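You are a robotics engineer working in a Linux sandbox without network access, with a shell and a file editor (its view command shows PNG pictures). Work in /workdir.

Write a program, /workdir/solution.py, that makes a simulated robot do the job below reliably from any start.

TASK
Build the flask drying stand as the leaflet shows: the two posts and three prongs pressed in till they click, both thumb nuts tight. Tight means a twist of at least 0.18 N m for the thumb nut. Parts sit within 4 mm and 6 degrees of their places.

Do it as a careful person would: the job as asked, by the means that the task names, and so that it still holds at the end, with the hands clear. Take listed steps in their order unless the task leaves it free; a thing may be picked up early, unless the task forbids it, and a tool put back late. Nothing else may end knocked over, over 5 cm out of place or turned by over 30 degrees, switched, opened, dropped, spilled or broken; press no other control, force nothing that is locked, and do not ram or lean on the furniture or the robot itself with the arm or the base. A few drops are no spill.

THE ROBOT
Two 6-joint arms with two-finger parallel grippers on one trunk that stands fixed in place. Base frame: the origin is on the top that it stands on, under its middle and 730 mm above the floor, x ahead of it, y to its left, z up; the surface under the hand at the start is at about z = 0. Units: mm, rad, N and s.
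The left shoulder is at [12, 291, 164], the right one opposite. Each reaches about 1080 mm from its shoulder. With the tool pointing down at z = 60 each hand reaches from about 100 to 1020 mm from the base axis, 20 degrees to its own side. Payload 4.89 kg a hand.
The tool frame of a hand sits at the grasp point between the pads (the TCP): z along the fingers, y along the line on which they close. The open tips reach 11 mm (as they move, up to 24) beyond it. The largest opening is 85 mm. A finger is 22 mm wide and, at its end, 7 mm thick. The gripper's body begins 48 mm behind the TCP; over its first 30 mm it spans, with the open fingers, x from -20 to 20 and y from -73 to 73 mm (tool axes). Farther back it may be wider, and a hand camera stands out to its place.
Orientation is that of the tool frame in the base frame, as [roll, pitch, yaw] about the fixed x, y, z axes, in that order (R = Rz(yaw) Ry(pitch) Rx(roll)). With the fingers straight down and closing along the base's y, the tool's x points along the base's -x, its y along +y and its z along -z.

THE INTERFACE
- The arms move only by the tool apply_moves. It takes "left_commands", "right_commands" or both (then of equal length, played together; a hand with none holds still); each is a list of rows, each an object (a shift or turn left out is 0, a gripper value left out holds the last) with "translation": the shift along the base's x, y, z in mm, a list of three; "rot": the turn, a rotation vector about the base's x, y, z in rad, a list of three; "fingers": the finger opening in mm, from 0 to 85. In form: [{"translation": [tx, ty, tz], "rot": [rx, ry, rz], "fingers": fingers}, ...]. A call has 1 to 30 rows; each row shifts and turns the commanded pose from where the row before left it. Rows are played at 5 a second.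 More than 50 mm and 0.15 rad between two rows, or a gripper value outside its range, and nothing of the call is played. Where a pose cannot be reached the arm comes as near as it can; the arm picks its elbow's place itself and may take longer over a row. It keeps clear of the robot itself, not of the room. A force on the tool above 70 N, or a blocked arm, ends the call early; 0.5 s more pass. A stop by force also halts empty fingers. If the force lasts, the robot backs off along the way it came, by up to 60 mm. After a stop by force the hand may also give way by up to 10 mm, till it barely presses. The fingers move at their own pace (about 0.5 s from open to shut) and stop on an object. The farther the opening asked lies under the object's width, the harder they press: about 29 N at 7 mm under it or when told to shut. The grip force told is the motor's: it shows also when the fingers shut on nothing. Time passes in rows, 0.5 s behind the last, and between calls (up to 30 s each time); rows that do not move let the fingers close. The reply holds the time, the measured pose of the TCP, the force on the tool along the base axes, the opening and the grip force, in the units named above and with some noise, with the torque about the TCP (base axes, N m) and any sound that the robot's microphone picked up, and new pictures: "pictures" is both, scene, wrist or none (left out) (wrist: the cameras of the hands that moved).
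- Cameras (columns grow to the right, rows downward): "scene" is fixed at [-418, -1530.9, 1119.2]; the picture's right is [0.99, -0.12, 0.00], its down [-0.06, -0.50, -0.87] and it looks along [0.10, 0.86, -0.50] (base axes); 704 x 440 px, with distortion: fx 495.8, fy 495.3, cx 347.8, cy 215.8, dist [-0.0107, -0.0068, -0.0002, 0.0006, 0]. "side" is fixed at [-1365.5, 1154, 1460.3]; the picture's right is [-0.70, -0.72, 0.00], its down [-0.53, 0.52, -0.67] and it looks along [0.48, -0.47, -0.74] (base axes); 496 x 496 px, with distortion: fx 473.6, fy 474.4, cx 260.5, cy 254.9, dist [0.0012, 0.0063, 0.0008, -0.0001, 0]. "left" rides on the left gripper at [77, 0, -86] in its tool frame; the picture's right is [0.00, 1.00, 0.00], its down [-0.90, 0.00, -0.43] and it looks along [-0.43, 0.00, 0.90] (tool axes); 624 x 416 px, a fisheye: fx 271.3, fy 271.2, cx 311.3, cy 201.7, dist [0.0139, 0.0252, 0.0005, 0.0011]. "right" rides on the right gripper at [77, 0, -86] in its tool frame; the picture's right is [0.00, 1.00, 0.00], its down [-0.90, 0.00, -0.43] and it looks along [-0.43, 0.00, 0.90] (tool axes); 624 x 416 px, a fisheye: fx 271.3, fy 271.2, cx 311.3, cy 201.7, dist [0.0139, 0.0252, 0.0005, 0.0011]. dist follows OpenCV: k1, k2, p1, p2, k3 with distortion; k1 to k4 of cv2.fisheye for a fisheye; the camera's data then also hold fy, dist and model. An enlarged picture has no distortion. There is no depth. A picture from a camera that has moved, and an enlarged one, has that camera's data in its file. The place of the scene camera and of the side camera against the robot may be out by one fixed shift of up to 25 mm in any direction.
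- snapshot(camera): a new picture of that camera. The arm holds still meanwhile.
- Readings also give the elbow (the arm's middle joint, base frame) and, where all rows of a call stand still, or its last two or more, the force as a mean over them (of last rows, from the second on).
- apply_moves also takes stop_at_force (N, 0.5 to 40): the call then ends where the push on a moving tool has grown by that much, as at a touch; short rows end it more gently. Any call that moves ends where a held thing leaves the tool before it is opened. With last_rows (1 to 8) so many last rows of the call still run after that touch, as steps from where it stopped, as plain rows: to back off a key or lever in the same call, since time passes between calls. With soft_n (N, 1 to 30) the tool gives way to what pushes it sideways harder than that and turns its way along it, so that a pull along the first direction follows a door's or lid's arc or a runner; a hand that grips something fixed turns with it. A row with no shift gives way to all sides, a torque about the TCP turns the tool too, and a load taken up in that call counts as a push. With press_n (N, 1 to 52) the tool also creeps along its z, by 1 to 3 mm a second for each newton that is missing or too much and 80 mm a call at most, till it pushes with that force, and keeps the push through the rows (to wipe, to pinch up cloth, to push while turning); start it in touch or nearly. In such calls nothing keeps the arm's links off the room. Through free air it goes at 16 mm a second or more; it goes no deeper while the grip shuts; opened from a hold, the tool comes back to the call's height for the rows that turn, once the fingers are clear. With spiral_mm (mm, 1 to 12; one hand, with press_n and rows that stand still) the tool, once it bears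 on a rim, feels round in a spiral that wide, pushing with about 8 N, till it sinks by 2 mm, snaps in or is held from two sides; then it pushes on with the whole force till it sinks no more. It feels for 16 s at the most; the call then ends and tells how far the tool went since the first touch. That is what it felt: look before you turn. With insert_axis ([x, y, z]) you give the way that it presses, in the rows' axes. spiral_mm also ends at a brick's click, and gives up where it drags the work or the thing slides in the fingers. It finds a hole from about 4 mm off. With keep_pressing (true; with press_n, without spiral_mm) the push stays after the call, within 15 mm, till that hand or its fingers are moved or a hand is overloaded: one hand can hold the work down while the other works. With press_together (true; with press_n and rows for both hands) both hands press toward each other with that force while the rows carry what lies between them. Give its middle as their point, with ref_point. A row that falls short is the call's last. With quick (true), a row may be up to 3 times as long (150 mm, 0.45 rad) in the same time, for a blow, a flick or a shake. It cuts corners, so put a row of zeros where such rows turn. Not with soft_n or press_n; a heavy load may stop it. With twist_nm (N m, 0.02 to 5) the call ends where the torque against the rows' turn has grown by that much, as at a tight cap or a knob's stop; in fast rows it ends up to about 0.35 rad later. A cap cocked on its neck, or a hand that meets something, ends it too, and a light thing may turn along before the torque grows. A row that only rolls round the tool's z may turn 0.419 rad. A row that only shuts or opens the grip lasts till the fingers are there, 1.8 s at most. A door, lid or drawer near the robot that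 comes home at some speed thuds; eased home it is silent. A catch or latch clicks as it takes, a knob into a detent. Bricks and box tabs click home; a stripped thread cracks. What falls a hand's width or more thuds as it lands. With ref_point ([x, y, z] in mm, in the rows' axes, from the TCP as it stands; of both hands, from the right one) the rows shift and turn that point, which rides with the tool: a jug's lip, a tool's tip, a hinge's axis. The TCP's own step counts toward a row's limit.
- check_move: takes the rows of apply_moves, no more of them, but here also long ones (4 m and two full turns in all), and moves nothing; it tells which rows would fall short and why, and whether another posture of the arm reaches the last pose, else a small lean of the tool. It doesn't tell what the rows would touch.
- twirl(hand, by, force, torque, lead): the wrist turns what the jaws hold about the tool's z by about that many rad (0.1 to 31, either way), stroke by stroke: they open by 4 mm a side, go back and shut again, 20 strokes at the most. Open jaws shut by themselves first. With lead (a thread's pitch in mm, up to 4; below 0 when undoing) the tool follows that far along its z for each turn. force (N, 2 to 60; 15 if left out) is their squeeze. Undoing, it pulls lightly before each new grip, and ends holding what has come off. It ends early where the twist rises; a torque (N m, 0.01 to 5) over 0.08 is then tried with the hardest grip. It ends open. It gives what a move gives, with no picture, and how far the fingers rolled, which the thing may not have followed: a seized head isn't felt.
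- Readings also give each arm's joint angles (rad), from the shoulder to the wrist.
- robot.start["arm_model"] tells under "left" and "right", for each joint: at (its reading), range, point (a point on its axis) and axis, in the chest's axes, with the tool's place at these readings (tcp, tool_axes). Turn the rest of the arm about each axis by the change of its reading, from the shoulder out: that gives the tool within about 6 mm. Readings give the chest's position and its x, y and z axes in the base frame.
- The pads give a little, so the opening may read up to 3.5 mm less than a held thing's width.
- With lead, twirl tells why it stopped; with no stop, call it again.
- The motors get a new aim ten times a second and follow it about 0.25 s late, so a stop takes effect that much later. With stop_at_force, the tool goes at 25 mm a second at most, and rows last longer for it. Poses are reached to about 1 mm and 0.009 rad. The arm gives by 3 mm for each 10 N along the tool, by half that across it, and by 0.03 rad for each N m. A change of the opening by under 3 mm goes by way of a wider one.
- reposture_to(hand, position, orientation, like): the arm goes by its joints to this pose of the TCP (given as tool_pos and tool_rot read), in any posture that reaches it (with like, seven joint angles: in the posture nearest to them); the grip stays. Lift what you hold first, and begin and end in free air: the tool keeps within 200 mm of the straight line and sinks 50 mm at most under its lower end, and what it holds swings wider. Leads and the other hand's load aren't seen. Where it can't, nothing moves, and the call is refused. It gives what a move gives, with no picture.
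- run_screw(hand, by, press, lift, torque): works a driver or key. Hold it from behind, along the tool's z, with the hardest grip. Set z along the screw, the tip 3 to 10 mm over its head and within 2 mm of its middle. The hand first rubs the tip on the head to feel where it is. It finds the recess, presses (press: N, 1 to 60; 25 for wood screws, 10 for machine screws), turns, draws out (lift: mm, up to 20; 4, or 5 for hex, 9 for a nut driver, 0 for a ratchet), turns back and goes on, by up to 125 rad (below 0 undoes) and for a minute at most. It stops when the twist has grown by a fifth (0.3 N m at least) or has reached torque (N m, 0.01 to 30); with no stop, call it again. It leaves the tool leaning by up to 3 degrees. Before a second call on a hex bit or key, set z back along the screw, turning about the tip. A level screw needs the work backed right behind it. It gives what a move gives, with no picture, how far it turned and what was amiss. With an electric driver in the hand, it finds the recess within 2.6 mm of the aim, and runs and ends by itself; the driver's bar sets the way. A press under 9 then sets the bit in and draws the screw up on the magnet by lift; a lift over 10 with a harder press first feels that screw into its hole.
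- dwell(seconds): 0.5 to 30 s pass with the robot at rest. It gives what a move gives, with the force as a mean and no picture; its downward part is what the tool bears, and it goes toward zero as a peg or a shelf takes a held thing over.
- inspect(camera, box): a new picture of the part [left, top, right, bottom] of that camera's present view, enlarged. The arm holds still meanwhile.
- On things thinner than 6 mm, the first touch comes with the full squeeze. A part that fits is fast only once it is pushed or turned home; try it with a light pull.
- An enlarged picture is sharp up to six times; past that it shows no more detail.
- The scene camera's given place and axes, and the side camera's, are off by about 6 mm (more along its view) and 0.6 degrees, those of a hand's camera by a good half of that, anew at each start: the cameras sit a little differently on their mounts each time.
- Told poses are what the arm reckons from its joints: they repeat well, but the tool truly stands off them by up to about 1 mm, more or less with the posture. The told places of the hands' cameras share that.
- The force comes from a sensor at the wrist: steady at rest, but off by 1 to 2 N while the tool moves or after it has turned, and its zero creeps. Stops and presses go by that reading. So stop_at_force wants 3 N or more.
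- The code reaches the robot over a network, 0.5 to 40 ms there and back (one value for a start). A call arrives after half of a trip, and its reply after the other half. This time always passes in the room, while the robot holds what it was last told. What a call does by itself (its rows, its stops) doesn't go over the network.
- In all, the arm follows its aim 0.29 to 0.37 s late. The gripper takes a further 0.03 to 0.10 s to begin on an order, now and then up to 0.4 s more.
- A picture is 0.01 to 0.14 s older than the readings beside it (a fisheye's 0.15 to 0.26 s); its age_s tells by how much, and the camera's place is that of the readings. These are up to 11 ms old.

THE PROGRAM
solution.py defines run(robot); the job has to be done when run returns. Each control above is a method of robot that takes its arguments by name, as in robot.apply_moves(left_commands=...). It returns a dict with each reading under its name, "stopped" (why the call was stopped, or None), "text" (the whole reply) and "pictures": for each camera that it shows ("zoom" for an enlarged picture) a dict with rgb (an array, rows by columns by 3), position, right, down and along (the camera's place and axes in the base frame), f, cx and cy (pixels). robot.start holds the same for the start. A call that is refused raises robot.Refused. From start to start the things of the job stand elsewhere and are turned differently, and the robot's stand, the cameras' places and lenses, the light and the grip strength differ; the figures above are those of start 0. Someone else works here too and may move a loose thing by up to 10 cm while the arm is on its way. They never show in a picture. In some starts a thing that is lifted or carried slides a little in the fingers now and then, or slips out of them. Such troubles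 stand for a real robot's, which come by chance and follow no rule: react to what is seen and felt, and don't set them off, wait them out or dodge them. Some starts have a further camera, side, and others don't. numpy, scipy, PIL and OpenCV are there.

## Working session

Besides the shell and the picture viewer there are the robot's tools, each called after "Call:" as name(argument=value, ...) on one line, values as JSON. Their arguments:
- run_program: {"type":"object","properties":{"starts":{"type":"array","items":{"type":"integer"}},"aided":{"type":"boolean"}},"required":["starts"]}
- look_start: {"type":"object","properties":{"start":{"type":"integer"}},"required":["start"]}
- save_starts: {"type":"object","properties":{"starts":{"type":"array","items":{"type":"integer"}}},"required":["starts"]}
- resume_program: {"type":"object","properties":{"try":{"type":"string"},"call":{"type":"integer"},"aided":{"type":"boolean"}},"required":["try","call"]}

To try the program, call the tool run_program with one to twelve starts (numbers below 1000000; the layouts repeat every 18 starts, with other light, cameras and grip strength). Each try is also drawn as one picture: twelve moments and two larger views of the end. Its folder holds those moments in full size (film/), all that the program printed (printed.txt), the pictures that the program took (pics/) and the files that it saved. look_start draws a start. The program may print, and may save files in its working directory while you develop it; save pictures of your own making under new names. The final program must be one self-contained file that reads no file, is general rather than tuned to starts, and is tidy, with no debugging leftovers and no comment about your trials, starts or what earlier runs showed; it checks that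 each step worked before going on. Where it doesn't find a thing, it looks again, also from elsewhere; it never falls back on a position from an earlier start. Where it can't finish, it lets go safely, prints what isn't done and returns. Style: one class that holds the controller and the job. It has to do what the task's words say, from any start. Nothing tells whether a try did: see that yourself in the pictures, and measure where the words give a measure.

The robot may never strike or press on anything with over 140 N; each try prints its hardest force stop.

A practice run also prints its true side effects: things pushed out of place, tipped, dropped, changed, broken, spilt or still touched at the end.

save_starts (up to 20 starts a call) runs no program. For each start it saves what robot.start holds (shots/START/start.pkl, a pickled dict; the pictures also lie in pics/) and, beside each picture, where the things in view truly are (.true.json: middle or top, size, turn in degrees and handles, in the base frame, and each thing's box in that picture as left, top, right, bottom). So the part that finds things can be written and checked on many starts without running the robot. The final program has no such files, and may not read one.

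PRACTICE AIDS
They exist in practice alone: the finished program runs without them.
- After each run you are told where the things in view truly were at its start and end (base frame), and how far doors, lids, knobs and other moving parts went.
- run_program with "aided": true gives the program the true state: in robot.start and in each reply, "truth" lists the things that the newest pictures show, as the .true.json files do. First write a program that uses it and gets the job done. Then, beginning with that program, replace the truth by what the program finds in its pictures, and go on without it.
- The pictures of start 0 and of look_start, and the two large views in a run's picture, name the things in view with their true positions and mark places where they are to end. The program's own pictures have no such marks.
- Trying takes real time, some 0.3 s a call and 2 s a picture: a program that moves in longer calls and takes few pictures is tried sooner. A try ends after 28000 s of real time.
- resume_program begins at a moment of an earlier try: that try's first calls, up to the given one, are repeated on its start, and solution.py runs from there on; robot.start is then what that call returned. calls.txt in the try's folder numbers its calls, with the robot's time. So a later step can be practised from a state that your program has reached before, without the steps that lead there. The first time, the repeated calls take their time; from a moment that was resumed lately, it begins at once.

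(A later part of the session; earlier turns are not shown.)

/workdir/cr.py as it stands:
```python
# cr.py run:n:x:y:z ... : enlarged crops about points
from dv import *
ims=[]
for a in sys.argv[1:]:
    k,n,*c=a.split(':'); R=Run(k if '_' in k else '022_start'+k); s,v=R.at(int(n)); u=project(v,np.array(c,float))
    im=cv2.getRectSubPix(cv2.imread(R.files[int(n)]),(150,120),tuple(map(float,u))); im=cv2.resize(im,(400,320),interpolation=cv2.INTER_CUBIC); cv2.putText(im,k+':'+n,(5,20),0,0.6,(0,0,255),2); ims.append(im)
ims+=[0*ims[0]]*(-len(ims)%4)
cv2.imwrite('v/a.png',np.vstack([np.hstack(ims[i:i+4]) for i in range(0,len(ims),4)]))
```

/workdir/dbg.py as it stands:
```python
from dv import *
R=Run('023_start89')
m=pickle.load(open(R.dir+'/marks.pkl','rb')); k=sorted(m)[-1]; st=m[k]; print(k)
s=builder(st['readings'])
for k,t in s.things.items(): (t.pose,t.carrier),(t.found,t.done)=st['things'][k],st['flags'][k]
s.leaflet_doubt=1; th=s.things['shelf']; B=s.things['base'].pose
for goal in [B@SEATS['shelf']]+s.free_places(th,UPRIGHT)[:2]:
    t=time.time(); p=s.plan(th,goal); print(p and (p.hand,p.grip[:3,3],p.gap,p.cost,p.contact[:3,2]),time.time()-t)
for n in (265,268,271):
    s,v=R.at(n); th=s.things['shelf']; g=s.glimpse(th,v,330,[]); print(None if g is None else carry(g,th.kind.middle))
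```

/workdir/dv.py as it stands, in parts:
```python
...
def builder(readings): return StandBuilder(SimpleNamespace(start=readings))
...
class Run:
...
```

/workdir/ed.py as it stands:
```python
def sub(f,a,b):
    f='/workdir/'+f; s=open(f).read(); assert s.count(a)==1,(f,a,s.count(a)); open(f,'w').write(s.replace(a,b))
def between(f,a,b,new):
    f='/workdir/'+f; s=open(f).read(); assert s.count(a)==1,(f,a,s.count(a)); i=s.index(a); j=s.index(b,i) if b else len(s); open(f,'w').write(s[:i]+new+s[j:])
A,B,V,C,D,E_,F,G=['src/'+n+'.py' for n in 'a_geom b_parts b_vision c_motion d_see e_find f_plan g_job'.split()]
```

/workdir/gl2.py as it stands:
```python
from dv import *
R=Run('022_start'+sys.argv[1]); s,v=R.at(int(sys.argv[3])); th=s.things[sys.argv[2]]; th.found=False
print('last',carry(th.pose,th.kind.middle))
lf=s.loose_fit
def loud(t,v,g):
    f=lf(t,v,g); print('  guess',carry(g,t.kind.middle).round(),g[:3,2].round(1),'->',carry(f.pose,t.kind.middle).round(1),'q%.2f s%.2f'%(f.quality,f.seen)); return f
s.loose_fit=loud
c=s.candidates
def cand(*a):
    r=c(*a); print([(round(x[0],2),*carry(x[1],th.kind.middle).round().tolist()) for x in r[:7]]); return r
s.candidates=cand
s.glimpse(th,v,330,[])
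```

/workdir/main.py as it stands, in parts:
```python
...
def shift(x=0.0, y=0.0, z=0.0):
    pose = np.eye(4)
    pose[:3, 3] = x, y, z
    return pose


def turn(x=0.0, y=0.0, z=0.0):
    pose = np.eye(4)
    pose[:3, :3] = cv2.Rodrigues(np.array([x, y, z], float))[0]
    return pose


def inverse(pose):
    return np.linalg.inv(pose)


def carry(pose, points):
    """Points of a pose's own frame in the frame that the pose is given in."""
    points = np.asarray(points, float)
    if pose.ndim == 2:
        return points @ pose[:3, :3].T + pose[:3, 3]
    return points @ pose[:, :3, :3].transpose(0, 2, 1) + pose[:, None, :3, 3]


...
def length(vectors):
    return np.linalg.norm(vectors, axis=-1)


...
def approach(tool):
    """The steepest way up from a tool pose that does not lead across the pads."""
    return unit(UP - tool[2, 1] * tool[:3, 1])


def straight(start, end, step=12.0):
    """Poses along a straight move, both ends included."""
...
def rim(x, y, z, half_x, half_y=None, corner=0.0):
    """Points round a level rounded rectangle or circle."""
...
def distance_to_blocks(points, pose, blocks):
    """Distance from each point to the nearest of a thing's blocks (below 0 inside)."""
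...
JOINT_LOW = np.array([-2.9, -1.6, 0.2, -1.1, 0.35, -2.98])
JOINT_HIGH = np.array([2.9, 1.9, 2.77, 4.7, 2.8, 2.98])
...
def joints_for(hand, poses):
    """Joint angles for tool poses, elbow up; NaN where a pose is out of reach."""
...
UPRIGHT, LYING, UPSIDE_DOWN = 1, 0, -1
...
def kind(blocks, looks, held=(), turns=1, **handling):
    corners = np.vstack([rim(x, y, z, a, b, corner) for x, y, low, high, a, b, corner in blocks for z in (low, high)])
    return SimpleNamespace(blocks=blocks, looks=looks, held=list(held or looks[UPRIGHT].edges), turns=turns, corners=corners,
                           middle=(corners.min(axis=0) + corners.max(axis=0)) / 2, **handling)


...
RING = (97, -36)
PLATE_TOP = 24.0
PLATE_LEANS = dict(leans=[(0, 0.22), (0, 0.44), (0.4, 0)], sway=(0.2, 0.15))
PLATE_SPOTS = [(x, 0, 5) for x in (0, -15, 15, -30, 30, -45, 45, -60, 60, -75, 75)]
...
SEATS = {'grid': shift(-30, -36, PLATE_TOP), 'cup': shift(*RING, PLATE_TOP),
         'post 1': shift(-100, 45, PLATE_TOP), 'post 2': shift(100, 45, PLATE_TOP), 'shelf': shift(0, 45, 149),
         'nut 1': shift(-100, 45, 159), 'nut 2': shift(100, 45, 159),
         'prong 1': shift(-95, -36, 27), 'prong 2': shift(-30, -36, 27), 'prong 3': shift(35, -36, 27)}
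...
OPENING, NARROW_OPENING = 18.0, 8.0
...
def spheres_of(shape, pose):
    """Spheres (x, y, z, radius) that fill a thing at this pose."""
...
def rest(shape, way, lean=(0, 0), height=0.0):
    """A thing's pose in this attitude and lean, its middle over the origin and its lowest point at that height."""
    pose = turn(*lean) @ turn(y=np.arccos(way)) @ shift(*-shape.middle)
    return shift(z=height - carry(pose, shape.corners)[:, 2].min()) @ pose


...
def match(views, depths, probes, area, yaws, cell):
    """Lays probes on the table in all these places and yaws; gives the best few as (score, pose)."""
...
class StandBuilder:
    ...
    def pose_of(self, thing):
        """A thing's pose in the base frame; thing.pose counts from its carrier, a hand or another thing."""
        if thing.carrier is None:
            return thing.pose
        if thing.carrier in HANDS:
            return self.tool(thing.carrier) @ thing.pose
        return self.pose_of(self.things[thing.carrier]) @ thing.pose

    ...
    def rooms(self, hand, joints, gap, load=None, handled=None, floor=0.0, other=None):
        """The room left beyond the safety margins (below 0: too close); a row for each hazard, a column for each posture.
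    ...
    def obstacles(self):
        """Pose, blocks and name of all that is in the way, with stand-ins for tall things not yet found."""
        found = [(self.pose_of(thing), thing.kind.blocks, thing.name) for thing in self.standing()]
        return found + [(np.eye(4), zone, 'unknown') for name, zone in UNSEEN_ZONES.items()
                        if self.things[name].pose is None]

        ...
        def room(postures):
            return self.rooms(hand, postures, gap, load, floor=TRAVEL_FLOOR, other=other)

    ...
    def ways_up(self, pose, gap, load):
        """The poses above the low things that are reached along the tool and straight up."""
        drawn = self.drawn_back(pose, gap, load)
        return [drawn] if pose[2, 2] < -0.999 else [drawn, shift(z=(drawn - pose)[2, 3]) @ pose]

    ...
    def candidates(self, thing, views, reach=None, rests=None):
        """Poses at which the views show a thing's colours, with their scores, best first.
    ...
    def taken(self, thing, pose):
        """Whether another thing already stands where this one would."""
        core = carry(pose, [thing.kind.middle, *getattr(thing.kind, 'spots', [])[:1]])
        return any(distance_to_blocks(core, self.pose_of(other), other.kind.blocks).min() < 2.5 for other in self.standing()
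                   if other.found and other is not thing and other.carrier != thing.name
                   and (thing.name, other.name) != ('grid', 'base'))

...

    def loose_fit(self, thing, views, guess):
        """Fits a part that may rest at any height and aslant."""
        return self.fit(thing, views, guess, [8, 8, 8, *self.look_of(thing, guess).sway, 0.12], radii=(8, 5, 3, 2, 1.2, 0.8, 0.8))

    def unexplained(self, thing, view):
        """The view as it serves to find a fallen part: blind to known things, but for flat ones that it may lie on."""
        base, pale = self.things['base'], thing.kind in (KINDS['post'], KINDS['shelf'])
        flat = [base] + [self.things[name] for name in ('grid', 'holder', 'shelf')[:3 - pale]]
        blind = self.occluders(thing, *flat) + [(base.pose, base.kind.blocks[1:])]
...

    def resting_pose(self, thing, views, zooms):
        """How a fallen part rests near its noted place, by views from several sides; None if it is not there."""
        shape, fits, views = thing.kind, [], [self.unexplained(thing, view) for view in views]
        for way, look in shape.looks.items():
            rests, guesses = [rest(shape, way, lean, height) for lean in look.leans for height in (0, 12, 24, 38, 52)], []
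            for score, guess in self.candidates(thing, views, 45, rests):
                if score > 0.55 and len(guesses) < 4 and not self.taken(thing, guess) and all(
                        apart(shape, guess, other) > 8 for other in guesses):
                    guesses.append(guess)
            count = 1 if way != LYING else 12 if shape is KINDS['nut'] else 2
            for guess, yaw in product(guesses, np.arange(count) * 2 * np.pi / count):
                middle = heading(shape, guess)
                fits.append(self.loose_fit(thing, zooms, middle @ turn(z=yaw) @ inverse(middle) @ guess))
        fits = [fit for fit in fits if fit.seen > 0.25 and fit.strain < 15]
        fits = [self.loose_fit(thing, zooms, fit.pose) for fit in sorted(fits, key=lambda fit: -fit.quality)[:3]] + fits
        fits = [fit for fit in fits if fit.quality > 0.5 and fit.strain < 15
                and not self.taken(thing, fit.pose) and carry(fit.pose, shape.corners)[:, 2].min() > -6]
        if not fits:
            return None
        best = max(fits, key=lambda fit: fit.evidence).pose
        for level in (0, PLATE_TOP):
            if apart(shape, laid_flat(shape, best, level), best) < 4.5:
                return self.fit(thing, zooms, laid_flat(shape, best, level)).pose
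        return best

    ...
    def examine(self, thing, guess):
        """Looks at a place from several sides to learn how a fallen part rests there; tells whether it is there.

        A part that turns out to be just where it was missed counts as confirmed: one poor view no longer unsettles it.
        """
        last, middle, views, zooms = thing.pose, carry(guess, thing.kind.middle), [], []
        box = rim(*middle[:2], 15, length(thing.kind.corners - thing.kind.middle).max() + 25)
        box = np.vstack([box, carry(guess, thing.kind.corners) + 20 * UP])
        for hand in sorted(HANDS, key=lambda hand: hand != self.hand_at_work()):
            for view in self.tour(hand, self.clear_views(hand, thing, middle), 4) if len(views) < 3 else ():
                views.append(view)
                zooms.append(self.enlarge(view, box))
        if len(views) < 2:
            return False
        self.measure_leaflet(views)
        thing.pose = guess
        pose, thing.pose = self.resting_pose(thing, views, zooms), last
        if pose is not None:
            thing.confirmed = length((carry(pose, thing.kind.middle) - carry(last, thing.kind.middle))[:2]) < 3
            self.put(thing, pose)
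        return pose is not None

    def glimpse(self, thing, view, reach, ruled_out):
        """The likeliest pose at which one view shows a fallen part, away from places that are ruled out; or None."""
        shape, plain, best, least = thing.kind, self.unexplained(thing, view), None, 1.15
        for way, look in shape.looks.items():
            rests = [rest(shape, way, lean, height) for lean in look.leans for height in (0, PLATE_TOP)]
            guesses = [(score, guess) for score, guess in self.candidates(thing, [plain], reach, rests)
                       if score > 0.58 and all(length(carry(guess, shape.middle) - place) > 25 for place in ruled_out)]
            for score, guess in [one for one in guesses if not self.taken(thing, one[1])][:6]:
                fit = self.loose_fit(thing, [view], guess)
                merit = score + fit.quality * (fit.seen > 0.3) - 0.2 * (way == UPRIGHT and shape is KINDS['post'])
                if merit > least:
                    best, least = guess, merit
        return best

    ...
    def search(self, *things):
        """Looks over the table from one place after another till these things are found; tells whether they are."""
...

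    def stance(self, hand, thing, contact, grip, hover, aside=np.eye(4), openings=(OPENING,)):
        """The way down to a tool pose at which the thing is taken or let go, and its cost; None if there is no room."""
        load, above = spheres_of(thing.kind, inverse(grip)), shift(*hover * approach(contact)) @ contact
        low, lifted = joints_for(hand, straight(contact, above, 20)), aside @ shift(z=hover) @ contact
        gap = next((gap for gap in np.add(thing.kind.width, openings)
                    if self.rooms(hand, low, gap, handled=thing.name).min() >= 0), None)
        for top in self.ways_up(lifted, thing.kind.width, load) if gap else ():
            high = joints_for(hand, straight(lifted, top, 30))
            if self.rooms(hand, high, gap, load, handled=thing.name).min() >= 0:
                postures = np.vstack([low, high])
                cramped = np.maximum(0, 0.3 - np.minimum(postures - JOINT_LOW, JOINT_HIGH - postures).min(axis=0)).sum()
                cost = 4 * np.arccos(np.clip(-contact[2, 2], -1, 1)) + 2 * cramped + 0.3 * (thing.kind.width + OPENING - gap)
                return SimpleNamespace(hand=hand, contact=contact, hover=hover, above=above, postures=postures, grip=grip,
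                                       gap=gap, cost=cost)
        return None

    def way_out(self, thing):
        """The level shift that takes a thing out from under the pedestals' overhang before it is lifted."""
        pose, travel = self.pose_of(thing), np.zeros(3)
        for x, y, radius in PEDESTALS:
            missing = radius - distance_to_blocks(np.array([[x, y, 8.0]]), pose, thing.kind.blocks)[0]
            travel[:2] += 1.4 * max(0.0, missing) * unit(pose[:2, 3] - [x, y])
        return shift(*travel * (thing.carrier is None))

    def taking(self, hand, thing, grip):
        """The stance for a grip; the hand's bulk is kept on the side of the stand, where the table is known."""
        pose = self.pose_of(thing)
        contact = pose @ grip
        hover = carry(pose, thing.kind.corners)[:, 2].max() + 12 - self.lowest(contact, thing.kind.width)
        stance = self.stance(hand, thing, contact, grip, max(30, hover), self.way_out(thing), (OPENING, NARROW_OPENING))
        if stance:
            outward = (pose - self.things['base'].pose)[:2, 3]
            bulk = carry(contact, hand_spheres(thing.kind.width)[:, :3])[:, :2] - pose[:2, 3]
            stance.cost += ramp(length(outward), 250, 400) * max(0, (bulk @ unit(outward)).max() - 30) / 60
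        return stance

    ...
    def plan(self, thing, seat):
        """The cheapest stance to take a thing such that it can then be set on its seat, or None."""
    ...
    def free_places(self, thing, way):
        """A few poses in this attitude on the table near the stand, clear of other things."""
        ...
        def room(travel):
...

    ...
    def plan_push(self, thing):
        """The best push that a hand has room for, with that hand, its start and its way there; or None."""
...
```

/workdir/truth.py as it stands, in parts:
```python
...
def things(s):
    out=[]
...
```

```bash
cd /workdir; python3 - <<'E'
from ed import *
between(F,"    def stance(self","    def way_out(",'''    def stance(self, hand, thing, contact, grip, hover, aside=np.eye(4), tight=False):
        """The way down to a tool pose at which the thing is taken or let go, and its cost; None if there is no room.

        tight: the fingers open little, and the thing may brush past what it lies against.
        """
        gap = thing.kind.width + (NARROW_OPENING if tight else OPENING)
        above, lifted = shift(*hover * approach(contact)) @ contact, aside @ shift(z=hover) @ contact
        low = joints_for(hand, straight(contact, above, 20))
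        if self.rooms(hand, low, gap, handled=thing.name).min() < 0:
            return None
        load = spheres_of(thing.kind, inverse(grip))
        for top in self.ways_up(lifted, thing.kind.width, load):
            high = joints_for(hand, straight(lifted, top, 30))
            if self.rooms(hand, high, gap, load * [1, 1, 1, 0.55 if tight else 1], handled=thing.name).min() >= 0:
                postures = np.vstack([low, high])
                cramped = np.maximum(0, 0.3 - np.minimum(postures - JOINT_LOW, JOINT_HIGH - postures).min(axis=0)).sum()
                return SimpleNamespace(hand=hand, contact=contact, hover=hover, above=above, postures=postures, grip=grip, gap=gap,
                                       cost=4 * np.arccos(np.clip(-contact[2, 2], -1, 1)) + 2 * cramped + 3 * tight)
        return None

''')
sub(F,"""        stance = self.stance(hand, thing, contact, grip, max(30, hover), self.way_out(thing), (OPENING, NARROW_OPENING))
""","""        way = (hand, thing, contact, grip, max(30, hover), self.way_out(thing))
        stance = self.stance(*way) or self.stance(*way, tight=True)
""")
E
python3 dbg.py | head -4; (python3 nw2.py 0 > /tmp/nw0.txt 2>&1 & python3 nw2.py 1 > /tmp/nw1.txt 2>&1; wait); cat /tmp/nw?.txt | cut -c1-170
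```

```text
348
('right', array([29.95,  0.  , 26.5 ]), 64.0, np.float64(6.433549248266656), array([ 0.35,  0.03, -0.94])) 1.6771275997161865
('right', array([29.95,  0.  , 26.5 ]), 64.0, np.float64(7.687581313994063), array([ 0.35,  0.03, -0.94])) 2.061471939086914
('right', array([29.95,  0.  , 26.5 ]), 64.0, np.float64(7.3761259753928785), array([ 0.35,  0.03, -0.94])) 2.0222625732421875
66 prong 3 [241. -86.  20.] axis [-0.2  0.9] aside 4s
68 cup [ 530. -127.   24.] axis [ 0.9 -0.4] push r at [43.  6. 10.] way [-0.65 -0.76] stroke 65 tilt 34 gain 32 (best 59 crowd 61, 2s) 7s
68 prong 1 [399.  35.   7.] axis [-0.1  1. ] aside 1s
70 post 2 [ 411. -380.   25.] axis [ 0.1 -1. ] aside 2s
72 prong 3 [236. 131.   7.] axis [ 0.3 -1. ] aside 3s
73 prong 1 [452.  21.   8.] axis [-0.  1.] aside 3s
74 cup [ 177. -267.   24.] axis [-1.  0.] push r at [-34.  29.   3.] way [0.92 0.4 ] stroke 20 tilt 17 gain 5 (best 27 crowd 26, 6s) 13s
74 prong 1 [ 331. -166.   22.] axis [0.1 0.9] aside 5s
75 nut 1 [537. 104.   9.] axis [-0.  0.] aside 13s
77 cup [391.   3.  30.] axis [-0.2  1. ] NONE (best 22 crowd 62, 0s) 6s
77 prong 2 [ 404. -125.    8.] axis [-0.3  0.9] aside 3s
66 prong 2 [ 65. 108.   7.] axis [-1. -0.] push r at [-6. -8.  2.] way [-0.05  1.  ] stroke 65 tilt 17 gain 40 (best 43 crowd 45, 1s) 9s
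67 prong 1 [ 492. -142.    7.] axis [0.5 0.9] aside 1s
68 shelf [452. 139.   5.] axis [-0. -0.] push l at [  3. 119.   3.] way [ 0.11 -0.99] stroke 40 tilt 17 gain 9 (best 23 crowd 38, 1s) 25s
68 prong 2 [ 434. -149.   23.] axis [0.2 0.9] aside 2s
71 prong 1 [530.  23.   7.] axis [-0.  1.] push r at [-11.  64.   2.] way [-0.43 -0.9 ] stroke 40 tilt 17 gain 13 (best 51 crowd 62, 2s) 10s
73 nut 2 [524. -46.   9.] axis [ 0. -0.] aside 7s
73 prong 3 [455. -51.   7.] axis [-0.3  1. ] aside 3s
74 shelf [375.  88.   5.] axis [ 0. -0.] direct 0s
74 prong 3 [ 349. -205.    8.] axis [0.2 1. ] aside 3s
76 nut 1 [ 420. -377.   14.] axis [-0.9  0.4] push r at [-1. 17.  4.] way [-0.1  -0.99] stroke 100 tilt 17 gain 77 (best 83 crowd 88, 1s) 3s
```

```bash
cd /workdir; python3 gl2.py 75 cup 112 | cut -c1-200 | head -20; python3 gl2.py 77 cup 115 | cut -c1-200| head; python3 cr.py 75:112:429:5:24 77:115:391:2:30 70:216:411:-380:26 68:401:433:-149:24 75:213:482:-92:18 77:177:316:-139:78 77:245:342:33:31 66:196:263:99:31
```

```text
last [285.78  -4.49  35.02]
[(0.73, 412.0, 7.0, 35.0), (0.69, 404.0, 2.0, 59.0), (0.68, 410.0, -19.0, 35.0), (0.66, 402.0, -20.0, 59.0), (0.63, 412.0, -37.0, 35.0), (0.63, 405.0, -34.0, 59.0)]
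  guess [412.   7.  35.] [0. 0. 1.] -> [411.1  12.7  35.8] q0.23 s0.56
  guess [404.   2.  59.] [0. 0. 1.] -> [404.3   4.3  59.1] q0.17 s0.58
  guess [410. -19.  35.] [0. 0. 1.] -> [410.5 -22.7  35.2] q0.10 s0.59
  guess [402. -20.  59.] [0. 0. 1.] -> [404.5 -17.7  59.5] q0.18 s0.58
  guess [412. -37.  35.] [0. 0. 1.] -> [410.7 -38.4  34.9] q0.13 s0.59
  guess [405. -34.  59.] [0. 0. 1.] -> [405.5 -31.   58.9] q0.15 s0.58
[(0.81, 421.0, 6.0, 35.0), (0.81, 420.0, 4.0, 35.0), (0.78, 423.0, 5.0, 24.0), (0.76, 415.0, 5.0, 59.0), (0.76, 415.0, 5.0, 59.0), (0.75, 420.0, 4.0, 48.0), (0.71, 403.0, 4.0, 48.0)]
  guess [421.   6.  35.] [ 0.5  0.8 -0.3] -> [418.5  10.1  33.8] q0.23 s0.28
  guess [420.   4.  35.] [-0.5  0.8  0.3] -> [419.9  -0.7  33.8] q0.14 s0.75
  guess [423.   5.  24.] [0.1 1.  0. ] -> [427.5   3.1  25.7] q0.74 s0.26
  guess [415.   5.  59.] [ 0.5  0.8 -0.3] -> [417.5   9.7  58.8] q0.13 s0.27
  guess [415.   5.  59.] [-0.5 -0.8  0.3] -> [415.6   5.8  58.7] q0.13 s0.71
  guess [420.   4.  48.] [0. 1. 0.] -> [423.4   2.2  48.4] q0.70 s0.25
[(0.77, 403.0, 3.0, 59.0), (0.75, 409.0, 4.0, 35.0), (0.72, 408.0, -19.0, 35.0), (0.72, 402.0, -17.0, 59.0), (0.6, 408.0, -35.0, 35.0), (0.59, 400.0, -36.0, 59.0)]
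  guess [403.   3.  59.] [ 0.  0. -1.] -> [402.    9.9  59.6] q0.17 s0.66
  guess [409.   4.  35.] [ 0.  0. -1.] -> [408.2   4.3  35. ] q0.07 s0.66
  guess [408. -19.  35.] [ 0.  0. -1.] -> [408.1 -19.2  35. ] q0.00 s0.66
  guess [402. -17.  59.] [ 0.  0. -1.] -> [402.2 -17.   59. ] q0.00 s0.66
last [262.4  -39.83  35.12]
[(0.71, 357.0, -9.0, 59.0), (0.65, 361.0, -7.0, 35.0), (0.64, 349.0, -28.0, 59.0), (0.62, 361.0, 11.0, 59.0), (0.59, 363.0, 11.0, 35.0), (0.5, 352.0, -27.0, 35.0)]
  guess [357.  -9.  59.] [0. 0. 1.] -> [359.5  -6.6  59.1] q0.15 s1.00
  guess [361.  -7.  35.] [0. 0. 1.] -> [365.3  -8.4  36.1] q0.12 s1.00
  guess [349. -28.  59.] [0. 0. 1.] -> [348.7 -28.9  59. ] q0.03 s1.00
  guess [361.  11.  59.] [0. 0. 1.] -> [362.9   9.4  59.6] q0.16 s1.00
  guess [363.  11.  35.] [0. 0. 1.] -> [368.2  11.3  36.3] q0.16 s1.00
[(0.75, 355.0, 4.0, 59.0), (0.75, 355.0, 4.0, 59.0), (0.75, 367.0, 3.0, 24.0), (0.73, 362.0, 6.0, 35.0), (0.73, 362.0, 6.0, 35.0), (0.73, 361.0, -4.0, 48.0), (0.68, 379.0, 5.0, 35.0)]
  guess [355.   4.  59.] [ 0.2  0.9 -0.3] -> [357.4   7.   59.3] q0.09 s0.49
  guess [355.   4.  59.] [-0.2 -0.9  0.3] -> [354.4   5.1  58.2] q0.07 s0.99
```

View /workdir/v/a.png

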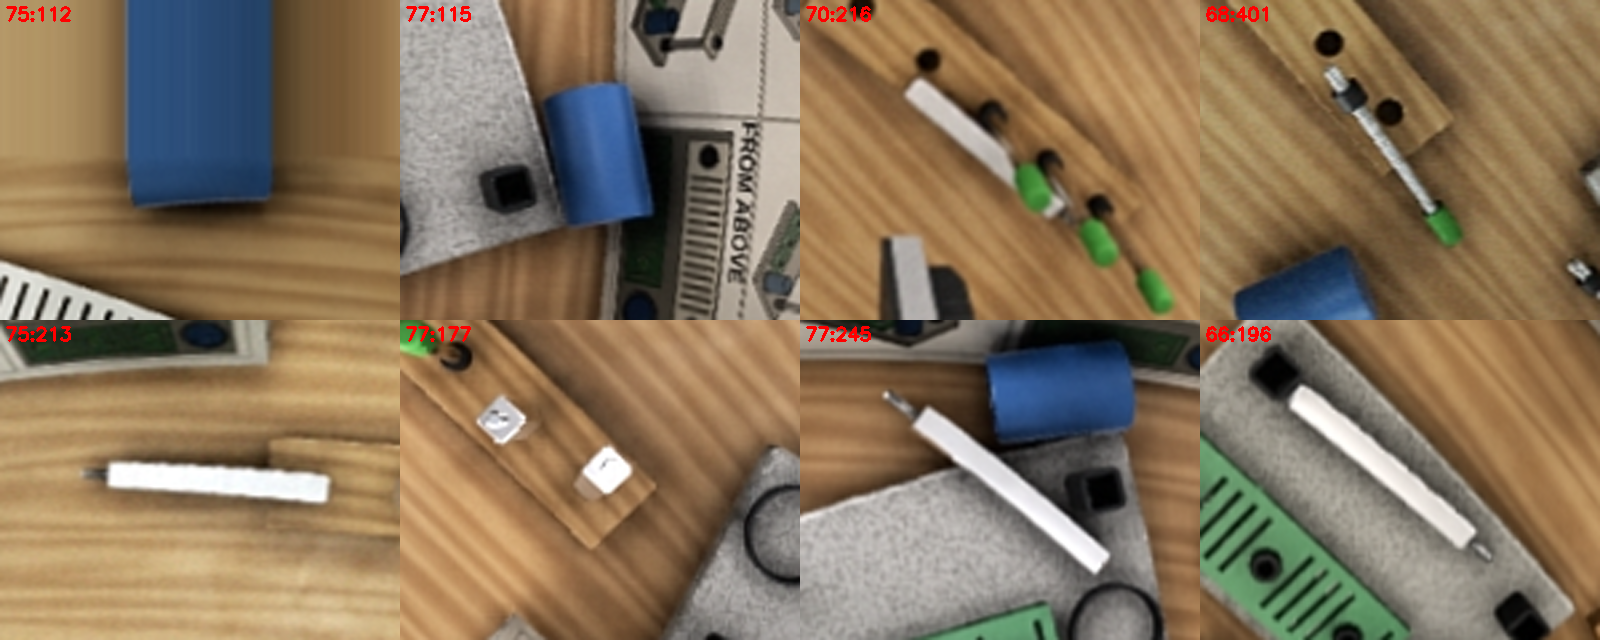

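```bash
cd /workdir; python3 - <<'E'
from ed import *
sub(E_,"if not self.taken(thing, one[1])][:6]:","if not self.taken(thing, shift(z=8) @ one[1])][:6]:")
E
cat > sl.py <<'E'
import re,glob,sys
for f in sorted(sum((glob.glob('/workdir/runs/%s_*/log.txt'%r) for r in sys.argv[1:]),[])):
    L=open(f).read().split('\n'); tg=None
    for i,l in enumerate(L):
        m=re.match(r' *> grasp (\w+( \d)?)',l)
        if m: name=m.group(1); tg=None; arm=True
        m=re.match(r' *#(\d+) t(\d+) (\S+) [lr] .*?\[([-\d., ]+)\] F.* g ([\d.]+)',l)
        if m and 'name' in dir() and arm and 'stop_at_force' in l: tg=int(m.group(2)); arm=False; p0=m.group(4)
        if m and 'left the tool' in l:
            ex=next((k for k in L[i:] if re.search(r'< (examine|in_place) True',k)),'').strip()[:60]
            print(f.split('/')[-2][4:],name,'#'+m.group(1),'dt',tg and int(m.group(2))-tg,'from',p0,'at',m.group(4),ex)
E
python3 sl.py 015 016 017 018 019 020 023 2>&1 | cut -c1-200
```

```text
start0 post 2 #191 dt 4 from 390.1, -235.3, 115.9 at 389.9, -235.5, 241.8 
start1 nut 1 #228 dt 8 from 165.3, -242.4, 26.6 at 376.8, 2.6, 253.8 
start11 grid #89 dt 5 from 88.1, 185.5, 23.1 at 88.1, 185.6, 75.9 
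start5 grid #64 dt 5 from 75.3, 246.3, 23.3 at 75.1, 245.2, 230.8 
start3 post 1 #145 dt 7 from 476.3, -155.7, 114.3 at 409.8, -0.7, 322.5 
start39 nut 2 #286 dt 6 from 264.0, -183.9, 28.0 at 264.0, -183.6, 235.5 
start45 post 2 #236 dt 5 from 326.0, -142.4, 114.3 at 326.3, -142.5, 317.3 
start54 grid #78 dt 4 from 179.9, 262.5, 23.4 at 180.3, 262.2, 230.7 < examine True at [142.9 253.4   5.1] yaw -90.7 tilt 0.0 | T
start54 shelf #224 dt 4 from 514.3, 388.5, 22.2 at 514.6, 388.8, 231.2 < examine True at [525.4 380.2   4.8] yaw -123.1 tilt 0.0 | 
start58 post 1 #127 dt 5 from 404.6, -169.1, 114.4 at 404.4, -169.0, 318.0 < examine True at [ 419.5 -230.6   77.3] yaw -164.2 tilt 3.3
start61 post 1 #126 dt 6 from 280.6, 0.0, 116.3 at 299.3, 36.6, 321.0 < in_place True at [279.9  -1.5  78.1] yaw -84.6 tilt 0.2 | 
start61 shelf #201 dt 5 from 376.5, 497.1, 23.2 at 376.7, 497.4, 183.6 < examine True at [382.  501.6   5. ] yaw 123.8 tilt 0.0 | T
start64 grid #85 dt 12 from 125.4, 247.4, 23.5 at 318.0, 159.6, 161.4 < examine True at [331.5 158.5  41.1] yaw 95.8 tilt 25.9 | T
start65 cup #115 dt 8 from 461.7, -577.6, 59.5 at 498.5, -356.9, 268.3 
start78 grid #79 dt 6 from 168.5, 276.4, 23.2 at 180.8, 260.0, 230.4 < examine True at [178.4 259.6   5.2] yaw 108.8 tilt 0.1
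start78 cup #139 dt 4 from 327.3, -346.6, 59.5 at 327.2, -346.8, 266.1 < examine True at [ 327.9 -348.    35. ] yaw -0.7 tilt 0.1
start78 nut 2 #376 dt 7 from 225.4, -173.1, 26.6 at 355.4, -10.2, 235.3 < examine True at [ 291.5 -180.8   14.1] yaw -83.4 tilt 90.0
start81 grid #83 dt 6 from 269.0, 402.0, 22.9 at 269.1, 402.1, 232.1 < examine True at [280.8 423.7   5.2] yaw 60.7 tilt 0.2
start84 shelf #260 dt 8 from 263.6, 364.2, 23.3 at 257.5, 86.6, 232.3 < examine True at [365.8 101.7   5.1] yaw 93.5 tilt 0.1
start84 nut 1 #354 dt 6 from 161.2, -287.7, 26.2 at 256.6, -151.5, 280.4 < examine True at [213.7 -93.8   9.2] yaw 178.5 tilt 180.0
start86 cup #100 dt 7 from 555.4, -180.5, 60.2 at 382.5, -58.4, 271.4 < examine True at [ 563.2 -210.1   24. ] yaw 123.1 tilt 90.1
start89 grid #83 dt 9 from 268.7, 380.8, 23.2 at 352.1, 118.2, 157.6 < examine True at [414.3 162.8   5.5] yaw 143.5 tilt 0.1
start89 shelf #261 dt 8 from 530.9, 321.6, 22.2 at 330.9, 92.3, 232.5 < examine True at [336.8  78.3  37.5] yaw -29.6 tilt 15.6
```

```bash
cd /workdir; python3 - <<'E'
from ed import *
sub(B,"PLATE_TOP = 24.0\n","PLATE_TOP, SHELF_TOP = 24.0, 159.0\n")
sub(B,"'shelf': shift(0, 45, 149),\n         'nut 1': shift(-100, 45, 159), 'nut 2': shift(100, 45, 159),","'shelf': shift(0, 45, 149),\n         'nut 1': shift(-100, 45, SHELF_TOP), 'nut 2': shift(100, 45, SHELF_TOP),")
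sub(E_,"""        shape, fits, views = thing.kind, [], [self.unexplained(thing, view) for view in views]
        for way, look in shape.looks.items():
            rests, guesses = [rest(shape, way, lean, height) for lean in look.leans for height in (0, 12, 24, 38, 52)], []
""","""        shape, fits, views = thing.kind, [], [self.unexplained(thing, view) for view in views]
        heights = (SHELF_TOP,) if self.on_shelf(thing, thing.pose) else (0, 12, 24, 38, 52)
        for way, look in shape.looks.items():
            rests, guesses = [rest(shape, way, lean, height) for lean in look.leans for height in heights], []
""")
sub(E_,"        for level in (0, PLATE_TOP):\n","        for level in (0, PLATE_TOP, SHELF_TOP):\n")
sub(E_,"        box = rim(*middle[:2], 15, length","        box = rim(*middle[:2], max(15, middle[2] - 45), length")
sub(E_,"""            rests = [rest(shape, way, lean, height) for lean in look.leans for height in (0, PLATE_TOP)]
            guesses = [(score, guess) for score, guess in self.candidates(thing, [plain], reach, rests)
                       if score > 0.58 and all(length(carry(guess, shape.middle) - place) > 25 for place in ruled_out)]
            for score, guess in [one for one in guesses if not self.taken(thing, shift(z=8) @ one[1])][:6]:
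""","""            rests = [rest(shape, way, lean, height) for lean in look.leans for height in (0, PLATE_TOP)]
            guesses = self.candidates(thing, [plain], reach, rests)
            if self.things['shelf'].carrier == 'base':
                high = self.candidates(thing, [plain], reach, [rest(shape, way, height=SHELF_TOP)])
                guesses = [(score, guess) for score, guess in high if self.on_shelf(thing, guess)][:1] + guesses
            guesses = [(score, guess) for score, guess in guesses if score > 0.58 and not self.taken(thing, shift(z=8) @ guess)
                       and all(length(carry(guess, shape.middle) - place) > 25 for place in ruled_out)]
            for score, guess in guesses[:6]:
""")
sub(E_,"    def loose_fit(self",'''    def on_shelf(self, thing, pose):
        """Whether a part at this pose would be lying on the mounted shelf."""
        shelf, below = self.things['shelf'], carry(pose, [thing.kind.middle])
        below[:, 2] = carry(pose, thing.kind.corners)[:, 2].min()
        return shelf.carrier == 'base' and distance_to_blocks(below, self.pose_of(shelf), shelf.kind.blocks)[0] < 10

    def loose_fit(self''')
E
cat > pl.py <<'E'
# pl.py part thing : which plate places of a fallen part have a plan
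from dv import *
rng=np.random.default_rng(int(sys.argv[1])); name=sys.argv[2]
for key in (['023_start79','023_start83','023_start86'],['023_start80','023_start85','023_start88'])[int(sys.argv[1])]:
    m=pickle.load(open(Run(key).dir+'/marks.pkl','rb')); st=next(m[k] for k in sorted(m,reverse=True) if not m[k]['flags'][name][1])
    s=builder(st['readings'])
    for k,t in s.things.items(): (t.pose,t.carrier),(t.found,t.done)=st['things'][k],st['flags'][k]
    s.leaflet_doubt=1; th=s.things[name]; B=s.things['base'].pose; k=0
    while k<int(sys.argv[3]):
        way=rng.choice([1,0,0,-1]) if name[:3]=='nut' else 0; x,y,yaw=rng.uniform(-125,125),rng.uniform(-70,70),rng.uniform(0,6.28)
        for h in (24,34,40,None):
            if h is None: break
            P=B@shift(x,y)@turn(z=yaw)@rest(th.kind,way,height=h); sp=spheres_of(th.kind,P)
            if min((distance_to_blocks(sp[:,:3],p,b)-sp[:,3]).min() for p,b,n in s.obstacles() if n!=name)>-2.5: break
        if h is None or (h==40 and name[:3]=='nut'): continue
        k+=1; th.pose,th.carrier,th.found=P,None,True; t0=time.time(); out='direct'; p=s.plan(th,B@SEATS[name])
        if not p: out='aside'; p=next((p for p in (s.plan(th,pl) for w in (UPRIGHT,LYING) for pl in s.free_places(th,w)[:2]) if p),None)
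        if not p: p=s.plan_push(th); out='NONE' if not p else 'push way %s stroke %d gain %.0f'%((p.way@B[:3,:3])[:2],p.stroke,p.gain)
        print(key[-2:],'(%.0f %.0f h%d) yaw %.0f way %d'%(x,y,h,np.degrees(yaw),way),out,'%.0fs'%(time.time()-t0),flush=True)
E
(python3 pl.py 0 "nut 2" 5 & python3 pl.py 1 "nut 2" 5; wait) | sort -k3 -n
```

```text
88 (-56 -69 h34) yaw 232 way -1 aside 1s
80 (12 -66 h34) yaw 271 way 0 aside 1s
79 (-58 -64 h34) yaw 6 way -1 aside 3s
80 (-12 -51 h34) yaw 145 way 1 aside 3s
80 (-74 -33 h34) yaw 270 way 0 push way [-0.33 -0.94] stroke 100 gain 61 2s
80 (10 -24 h34) yaw 284 way 0 push way [-0.52 -0.85] stroke 100 gain 58 2s
86 (-41 -15 h34) yaw 320 way 0 aside 0s
79 (-50 -11 h34) yaw 10 way 0 push way [ 0.18 -0.98] stroke 20 gain 29 2s
80 (-47 -11 h34) yaw 298 way 0 aside 1s
86 (-0 -10 h34) yaw 223 way 0 aside 0s
86 (112 -6 h34) yaw 273 way 0 push way [0.39 0.92] stroke 20 gain -3 3s
85 (117 2 h24) yaw 42 way 0 push way [-0.38 -0.92] stroke 20 gain 0 3s
85 (-115 4 h34) yaw 165 way -1 aside 2s
85 (56 6 h24) yaw 100 way 0 NONE 2s
83 (-36 10 h24) yaw 116 way 0 push way [1. 0.] stroke 40 gain 15 2s
86 (-68 17 h24) yaw 30 way 0 push way [1.   0.08] stroke 65 gain 36 2s
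83 (43 21 h24) yaw 221 way 1 NONE 9s
86 (-50 24 h24) yaw 72 way 0 push way [1.   0.02] stroke 40 gain 27 2s
83 (38 26 h24) yaw 140 way 0 NONE 3s
88 (3 35 h24) yaw 53 way 0 push way [-0.98  0.19] stroke 20 gain -5 3s
85 (31 39 h24) yaw 221 way 1 NONE 10s
88 (46 40 h24) yaw 69 way 0 NONE 3s
88 (35 43 h24) yaw 347 way 0 NONE 3s
88 (-60 48 h24) yaw 183 way 1 NONE 10s
79 (-124 50 h24) yaw 12 way 0 push way [0.12 0.99] stroke 100 gain 96 3s
83 (-4 55 h24) yaw 336 way 0 push way [ 0.91 -0.41] stroke 20 gain 1 2s
79 (78 58 h24) yaw 218 way 0 push way [-0.98 -0.22] stroke 20 gain 2 2s
79 (11 61 h24) yaw 294 way -1 push way [-0.92 -0.4 ] stroke 20 gain 3 3s
85 (-4 67 h24) yaw 346 way 1 aside 7s
83 (-29 70 h24) yaw 353 way 1 aside 3s
```

```bash
cd /workdir; ls; wc -l src/*; cat mk.sh; cat gl.py | head -60
```

```text
__pycache__
b1.py
b2.py
b3.py
b4.py
br.py
bw.py
bw2.py
bw3.py
c1.py
c2.py
c3.py
c4.py
cal.py
cr.py
d1.py
d2.py
d3.py
d3_0.pkl
d3_1.pkl
d3r.py
d4.py
d5.py
d5a.txt
d5b.txt
dbg.py
dbg2.py
dd.py
dv.py
e1.py
ed.py
ex.py
ex2.py
ex3.py
ex4.py
exs.py
extra_drop.py
extra_drop2.py
feat.pkl
fk.py
g1.py
g2.py
g3.py
geo.py
gl.py
gl2.py
h1.py
kin.py
lf.py
lg.sh
lib0.py
main.py
mk.sh
mont.py
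mv.py
nq.py
nw.pkl
nw.py
nw2.py
p1.py
p1_0.txt
p1_1.txt
p2.py
p3.py
pics
pl.py
q.py
runs
sh.py
sh2.py
shots
sl.py
solution.py
src
src_v1
src_v2
src_v3
src_v4
src_v5
start0
t1.py
t_survey.py
tail.py
truth.py
v
zn.py
   200 src/a_geom.py
   204 src/b_parts.py
   334 src/b_vision.py
   244 src/c_motion.py
   100 src/d_see.py
   287 src/e_find.py
   181 src/f_plan.py
   387 src/g_job.py
  1937 total
#!/bin/bash
# mk.sh [final | resume RUN CALL] ; extra.py (if there) is appended to dev builds
cd /workdir; cat src/*.py > main.py
if [ "$1" = final ]; then cp main.py solution.py; else cat main.py tail.py > solution.py; [ -f extra.py ] && cat extra.py >> solution.py; fi
if [ "$1" = resume ]; then python3 -c "
import pickle,glob
m=pickle.load(open(glob.glob('runs/$2*')[0]+'/marks.pkl','rb')); print('RESUME=%r'%pickle.dumps(m[$3]))" >> solution.py; fi
python3 -m py_compile solution.py && wc -l solution.py
# gl.py part : replay the first glimpses after each loss
from dv import *
def cases(runs):
    for d in sorted(sum((glob.glob('runs/%s_start*'%r) for r in runs),[])):
        n=0; cnt=0; snap=0
        for l in open(d+'/log.txt'):
            m=re.match(r' *#(\d+) snapshot',l)
            if m: snap=int(m.group(1))
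            if '> lose' in l: cnt=0
            m=re.match(r' *> glimpse (.*)',l)
            if m:
                cnt+=1
                if cnt<=2: yield d[5:],m.group(1).strip(),snap
def target(R,s,th,n):
    others=[carry(s.pose_of(o),o.kind.middle) for o in s.things.values() if o.kind is th.kind and o is not th and s.known(o)]
    for m in sorted(k for k in R.states if k>=n and R.states[k]['control']=='snapshot')[:5]:
        c=[t for t in R.states[m]['truth'] if t['name']==TN[th.name.split()[0]] and all(length(o-t['centre'])>12 for o in others)]
        if c: return c[0]
if __name__=='__main__':
  R=None
  for i,(key,name,n) in enumerate(cases(sys.argv[2].split(','))):
    if int(key[-2:])%2!=int(sys.argv[1]) or (len(sys.argv)>3 and name.split()[0] not in sys.argv[3].split(',')): continue
    if R is None or not R.dir.endswith(key): R=Run(key)
    s,v=R.at(n); th=s.things[name]; th.found=False; t=target(R,s,th,n); t0=time.time()
    g=s.glimpse(th,v,330,[]); c=None if g is None else carry(g,th.kind.middle)
    if t is None: print(key[-2:],name,n,'??',c); continue
    vis=in_sight(v,np.array([t['centre']]),s.occluders(th))[0]
    ok=c is not None and length((c-t['centre'])[:2])<35
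    print('ok ' if ok else 'BAD' if vis else 'hid',key[-2:],name,n,'true',t['centre'],t['tilt'],'got',c if c is None else (c.round(),attitude(g)),'%.0fs'%(time.time()-t0),flush=True)
```

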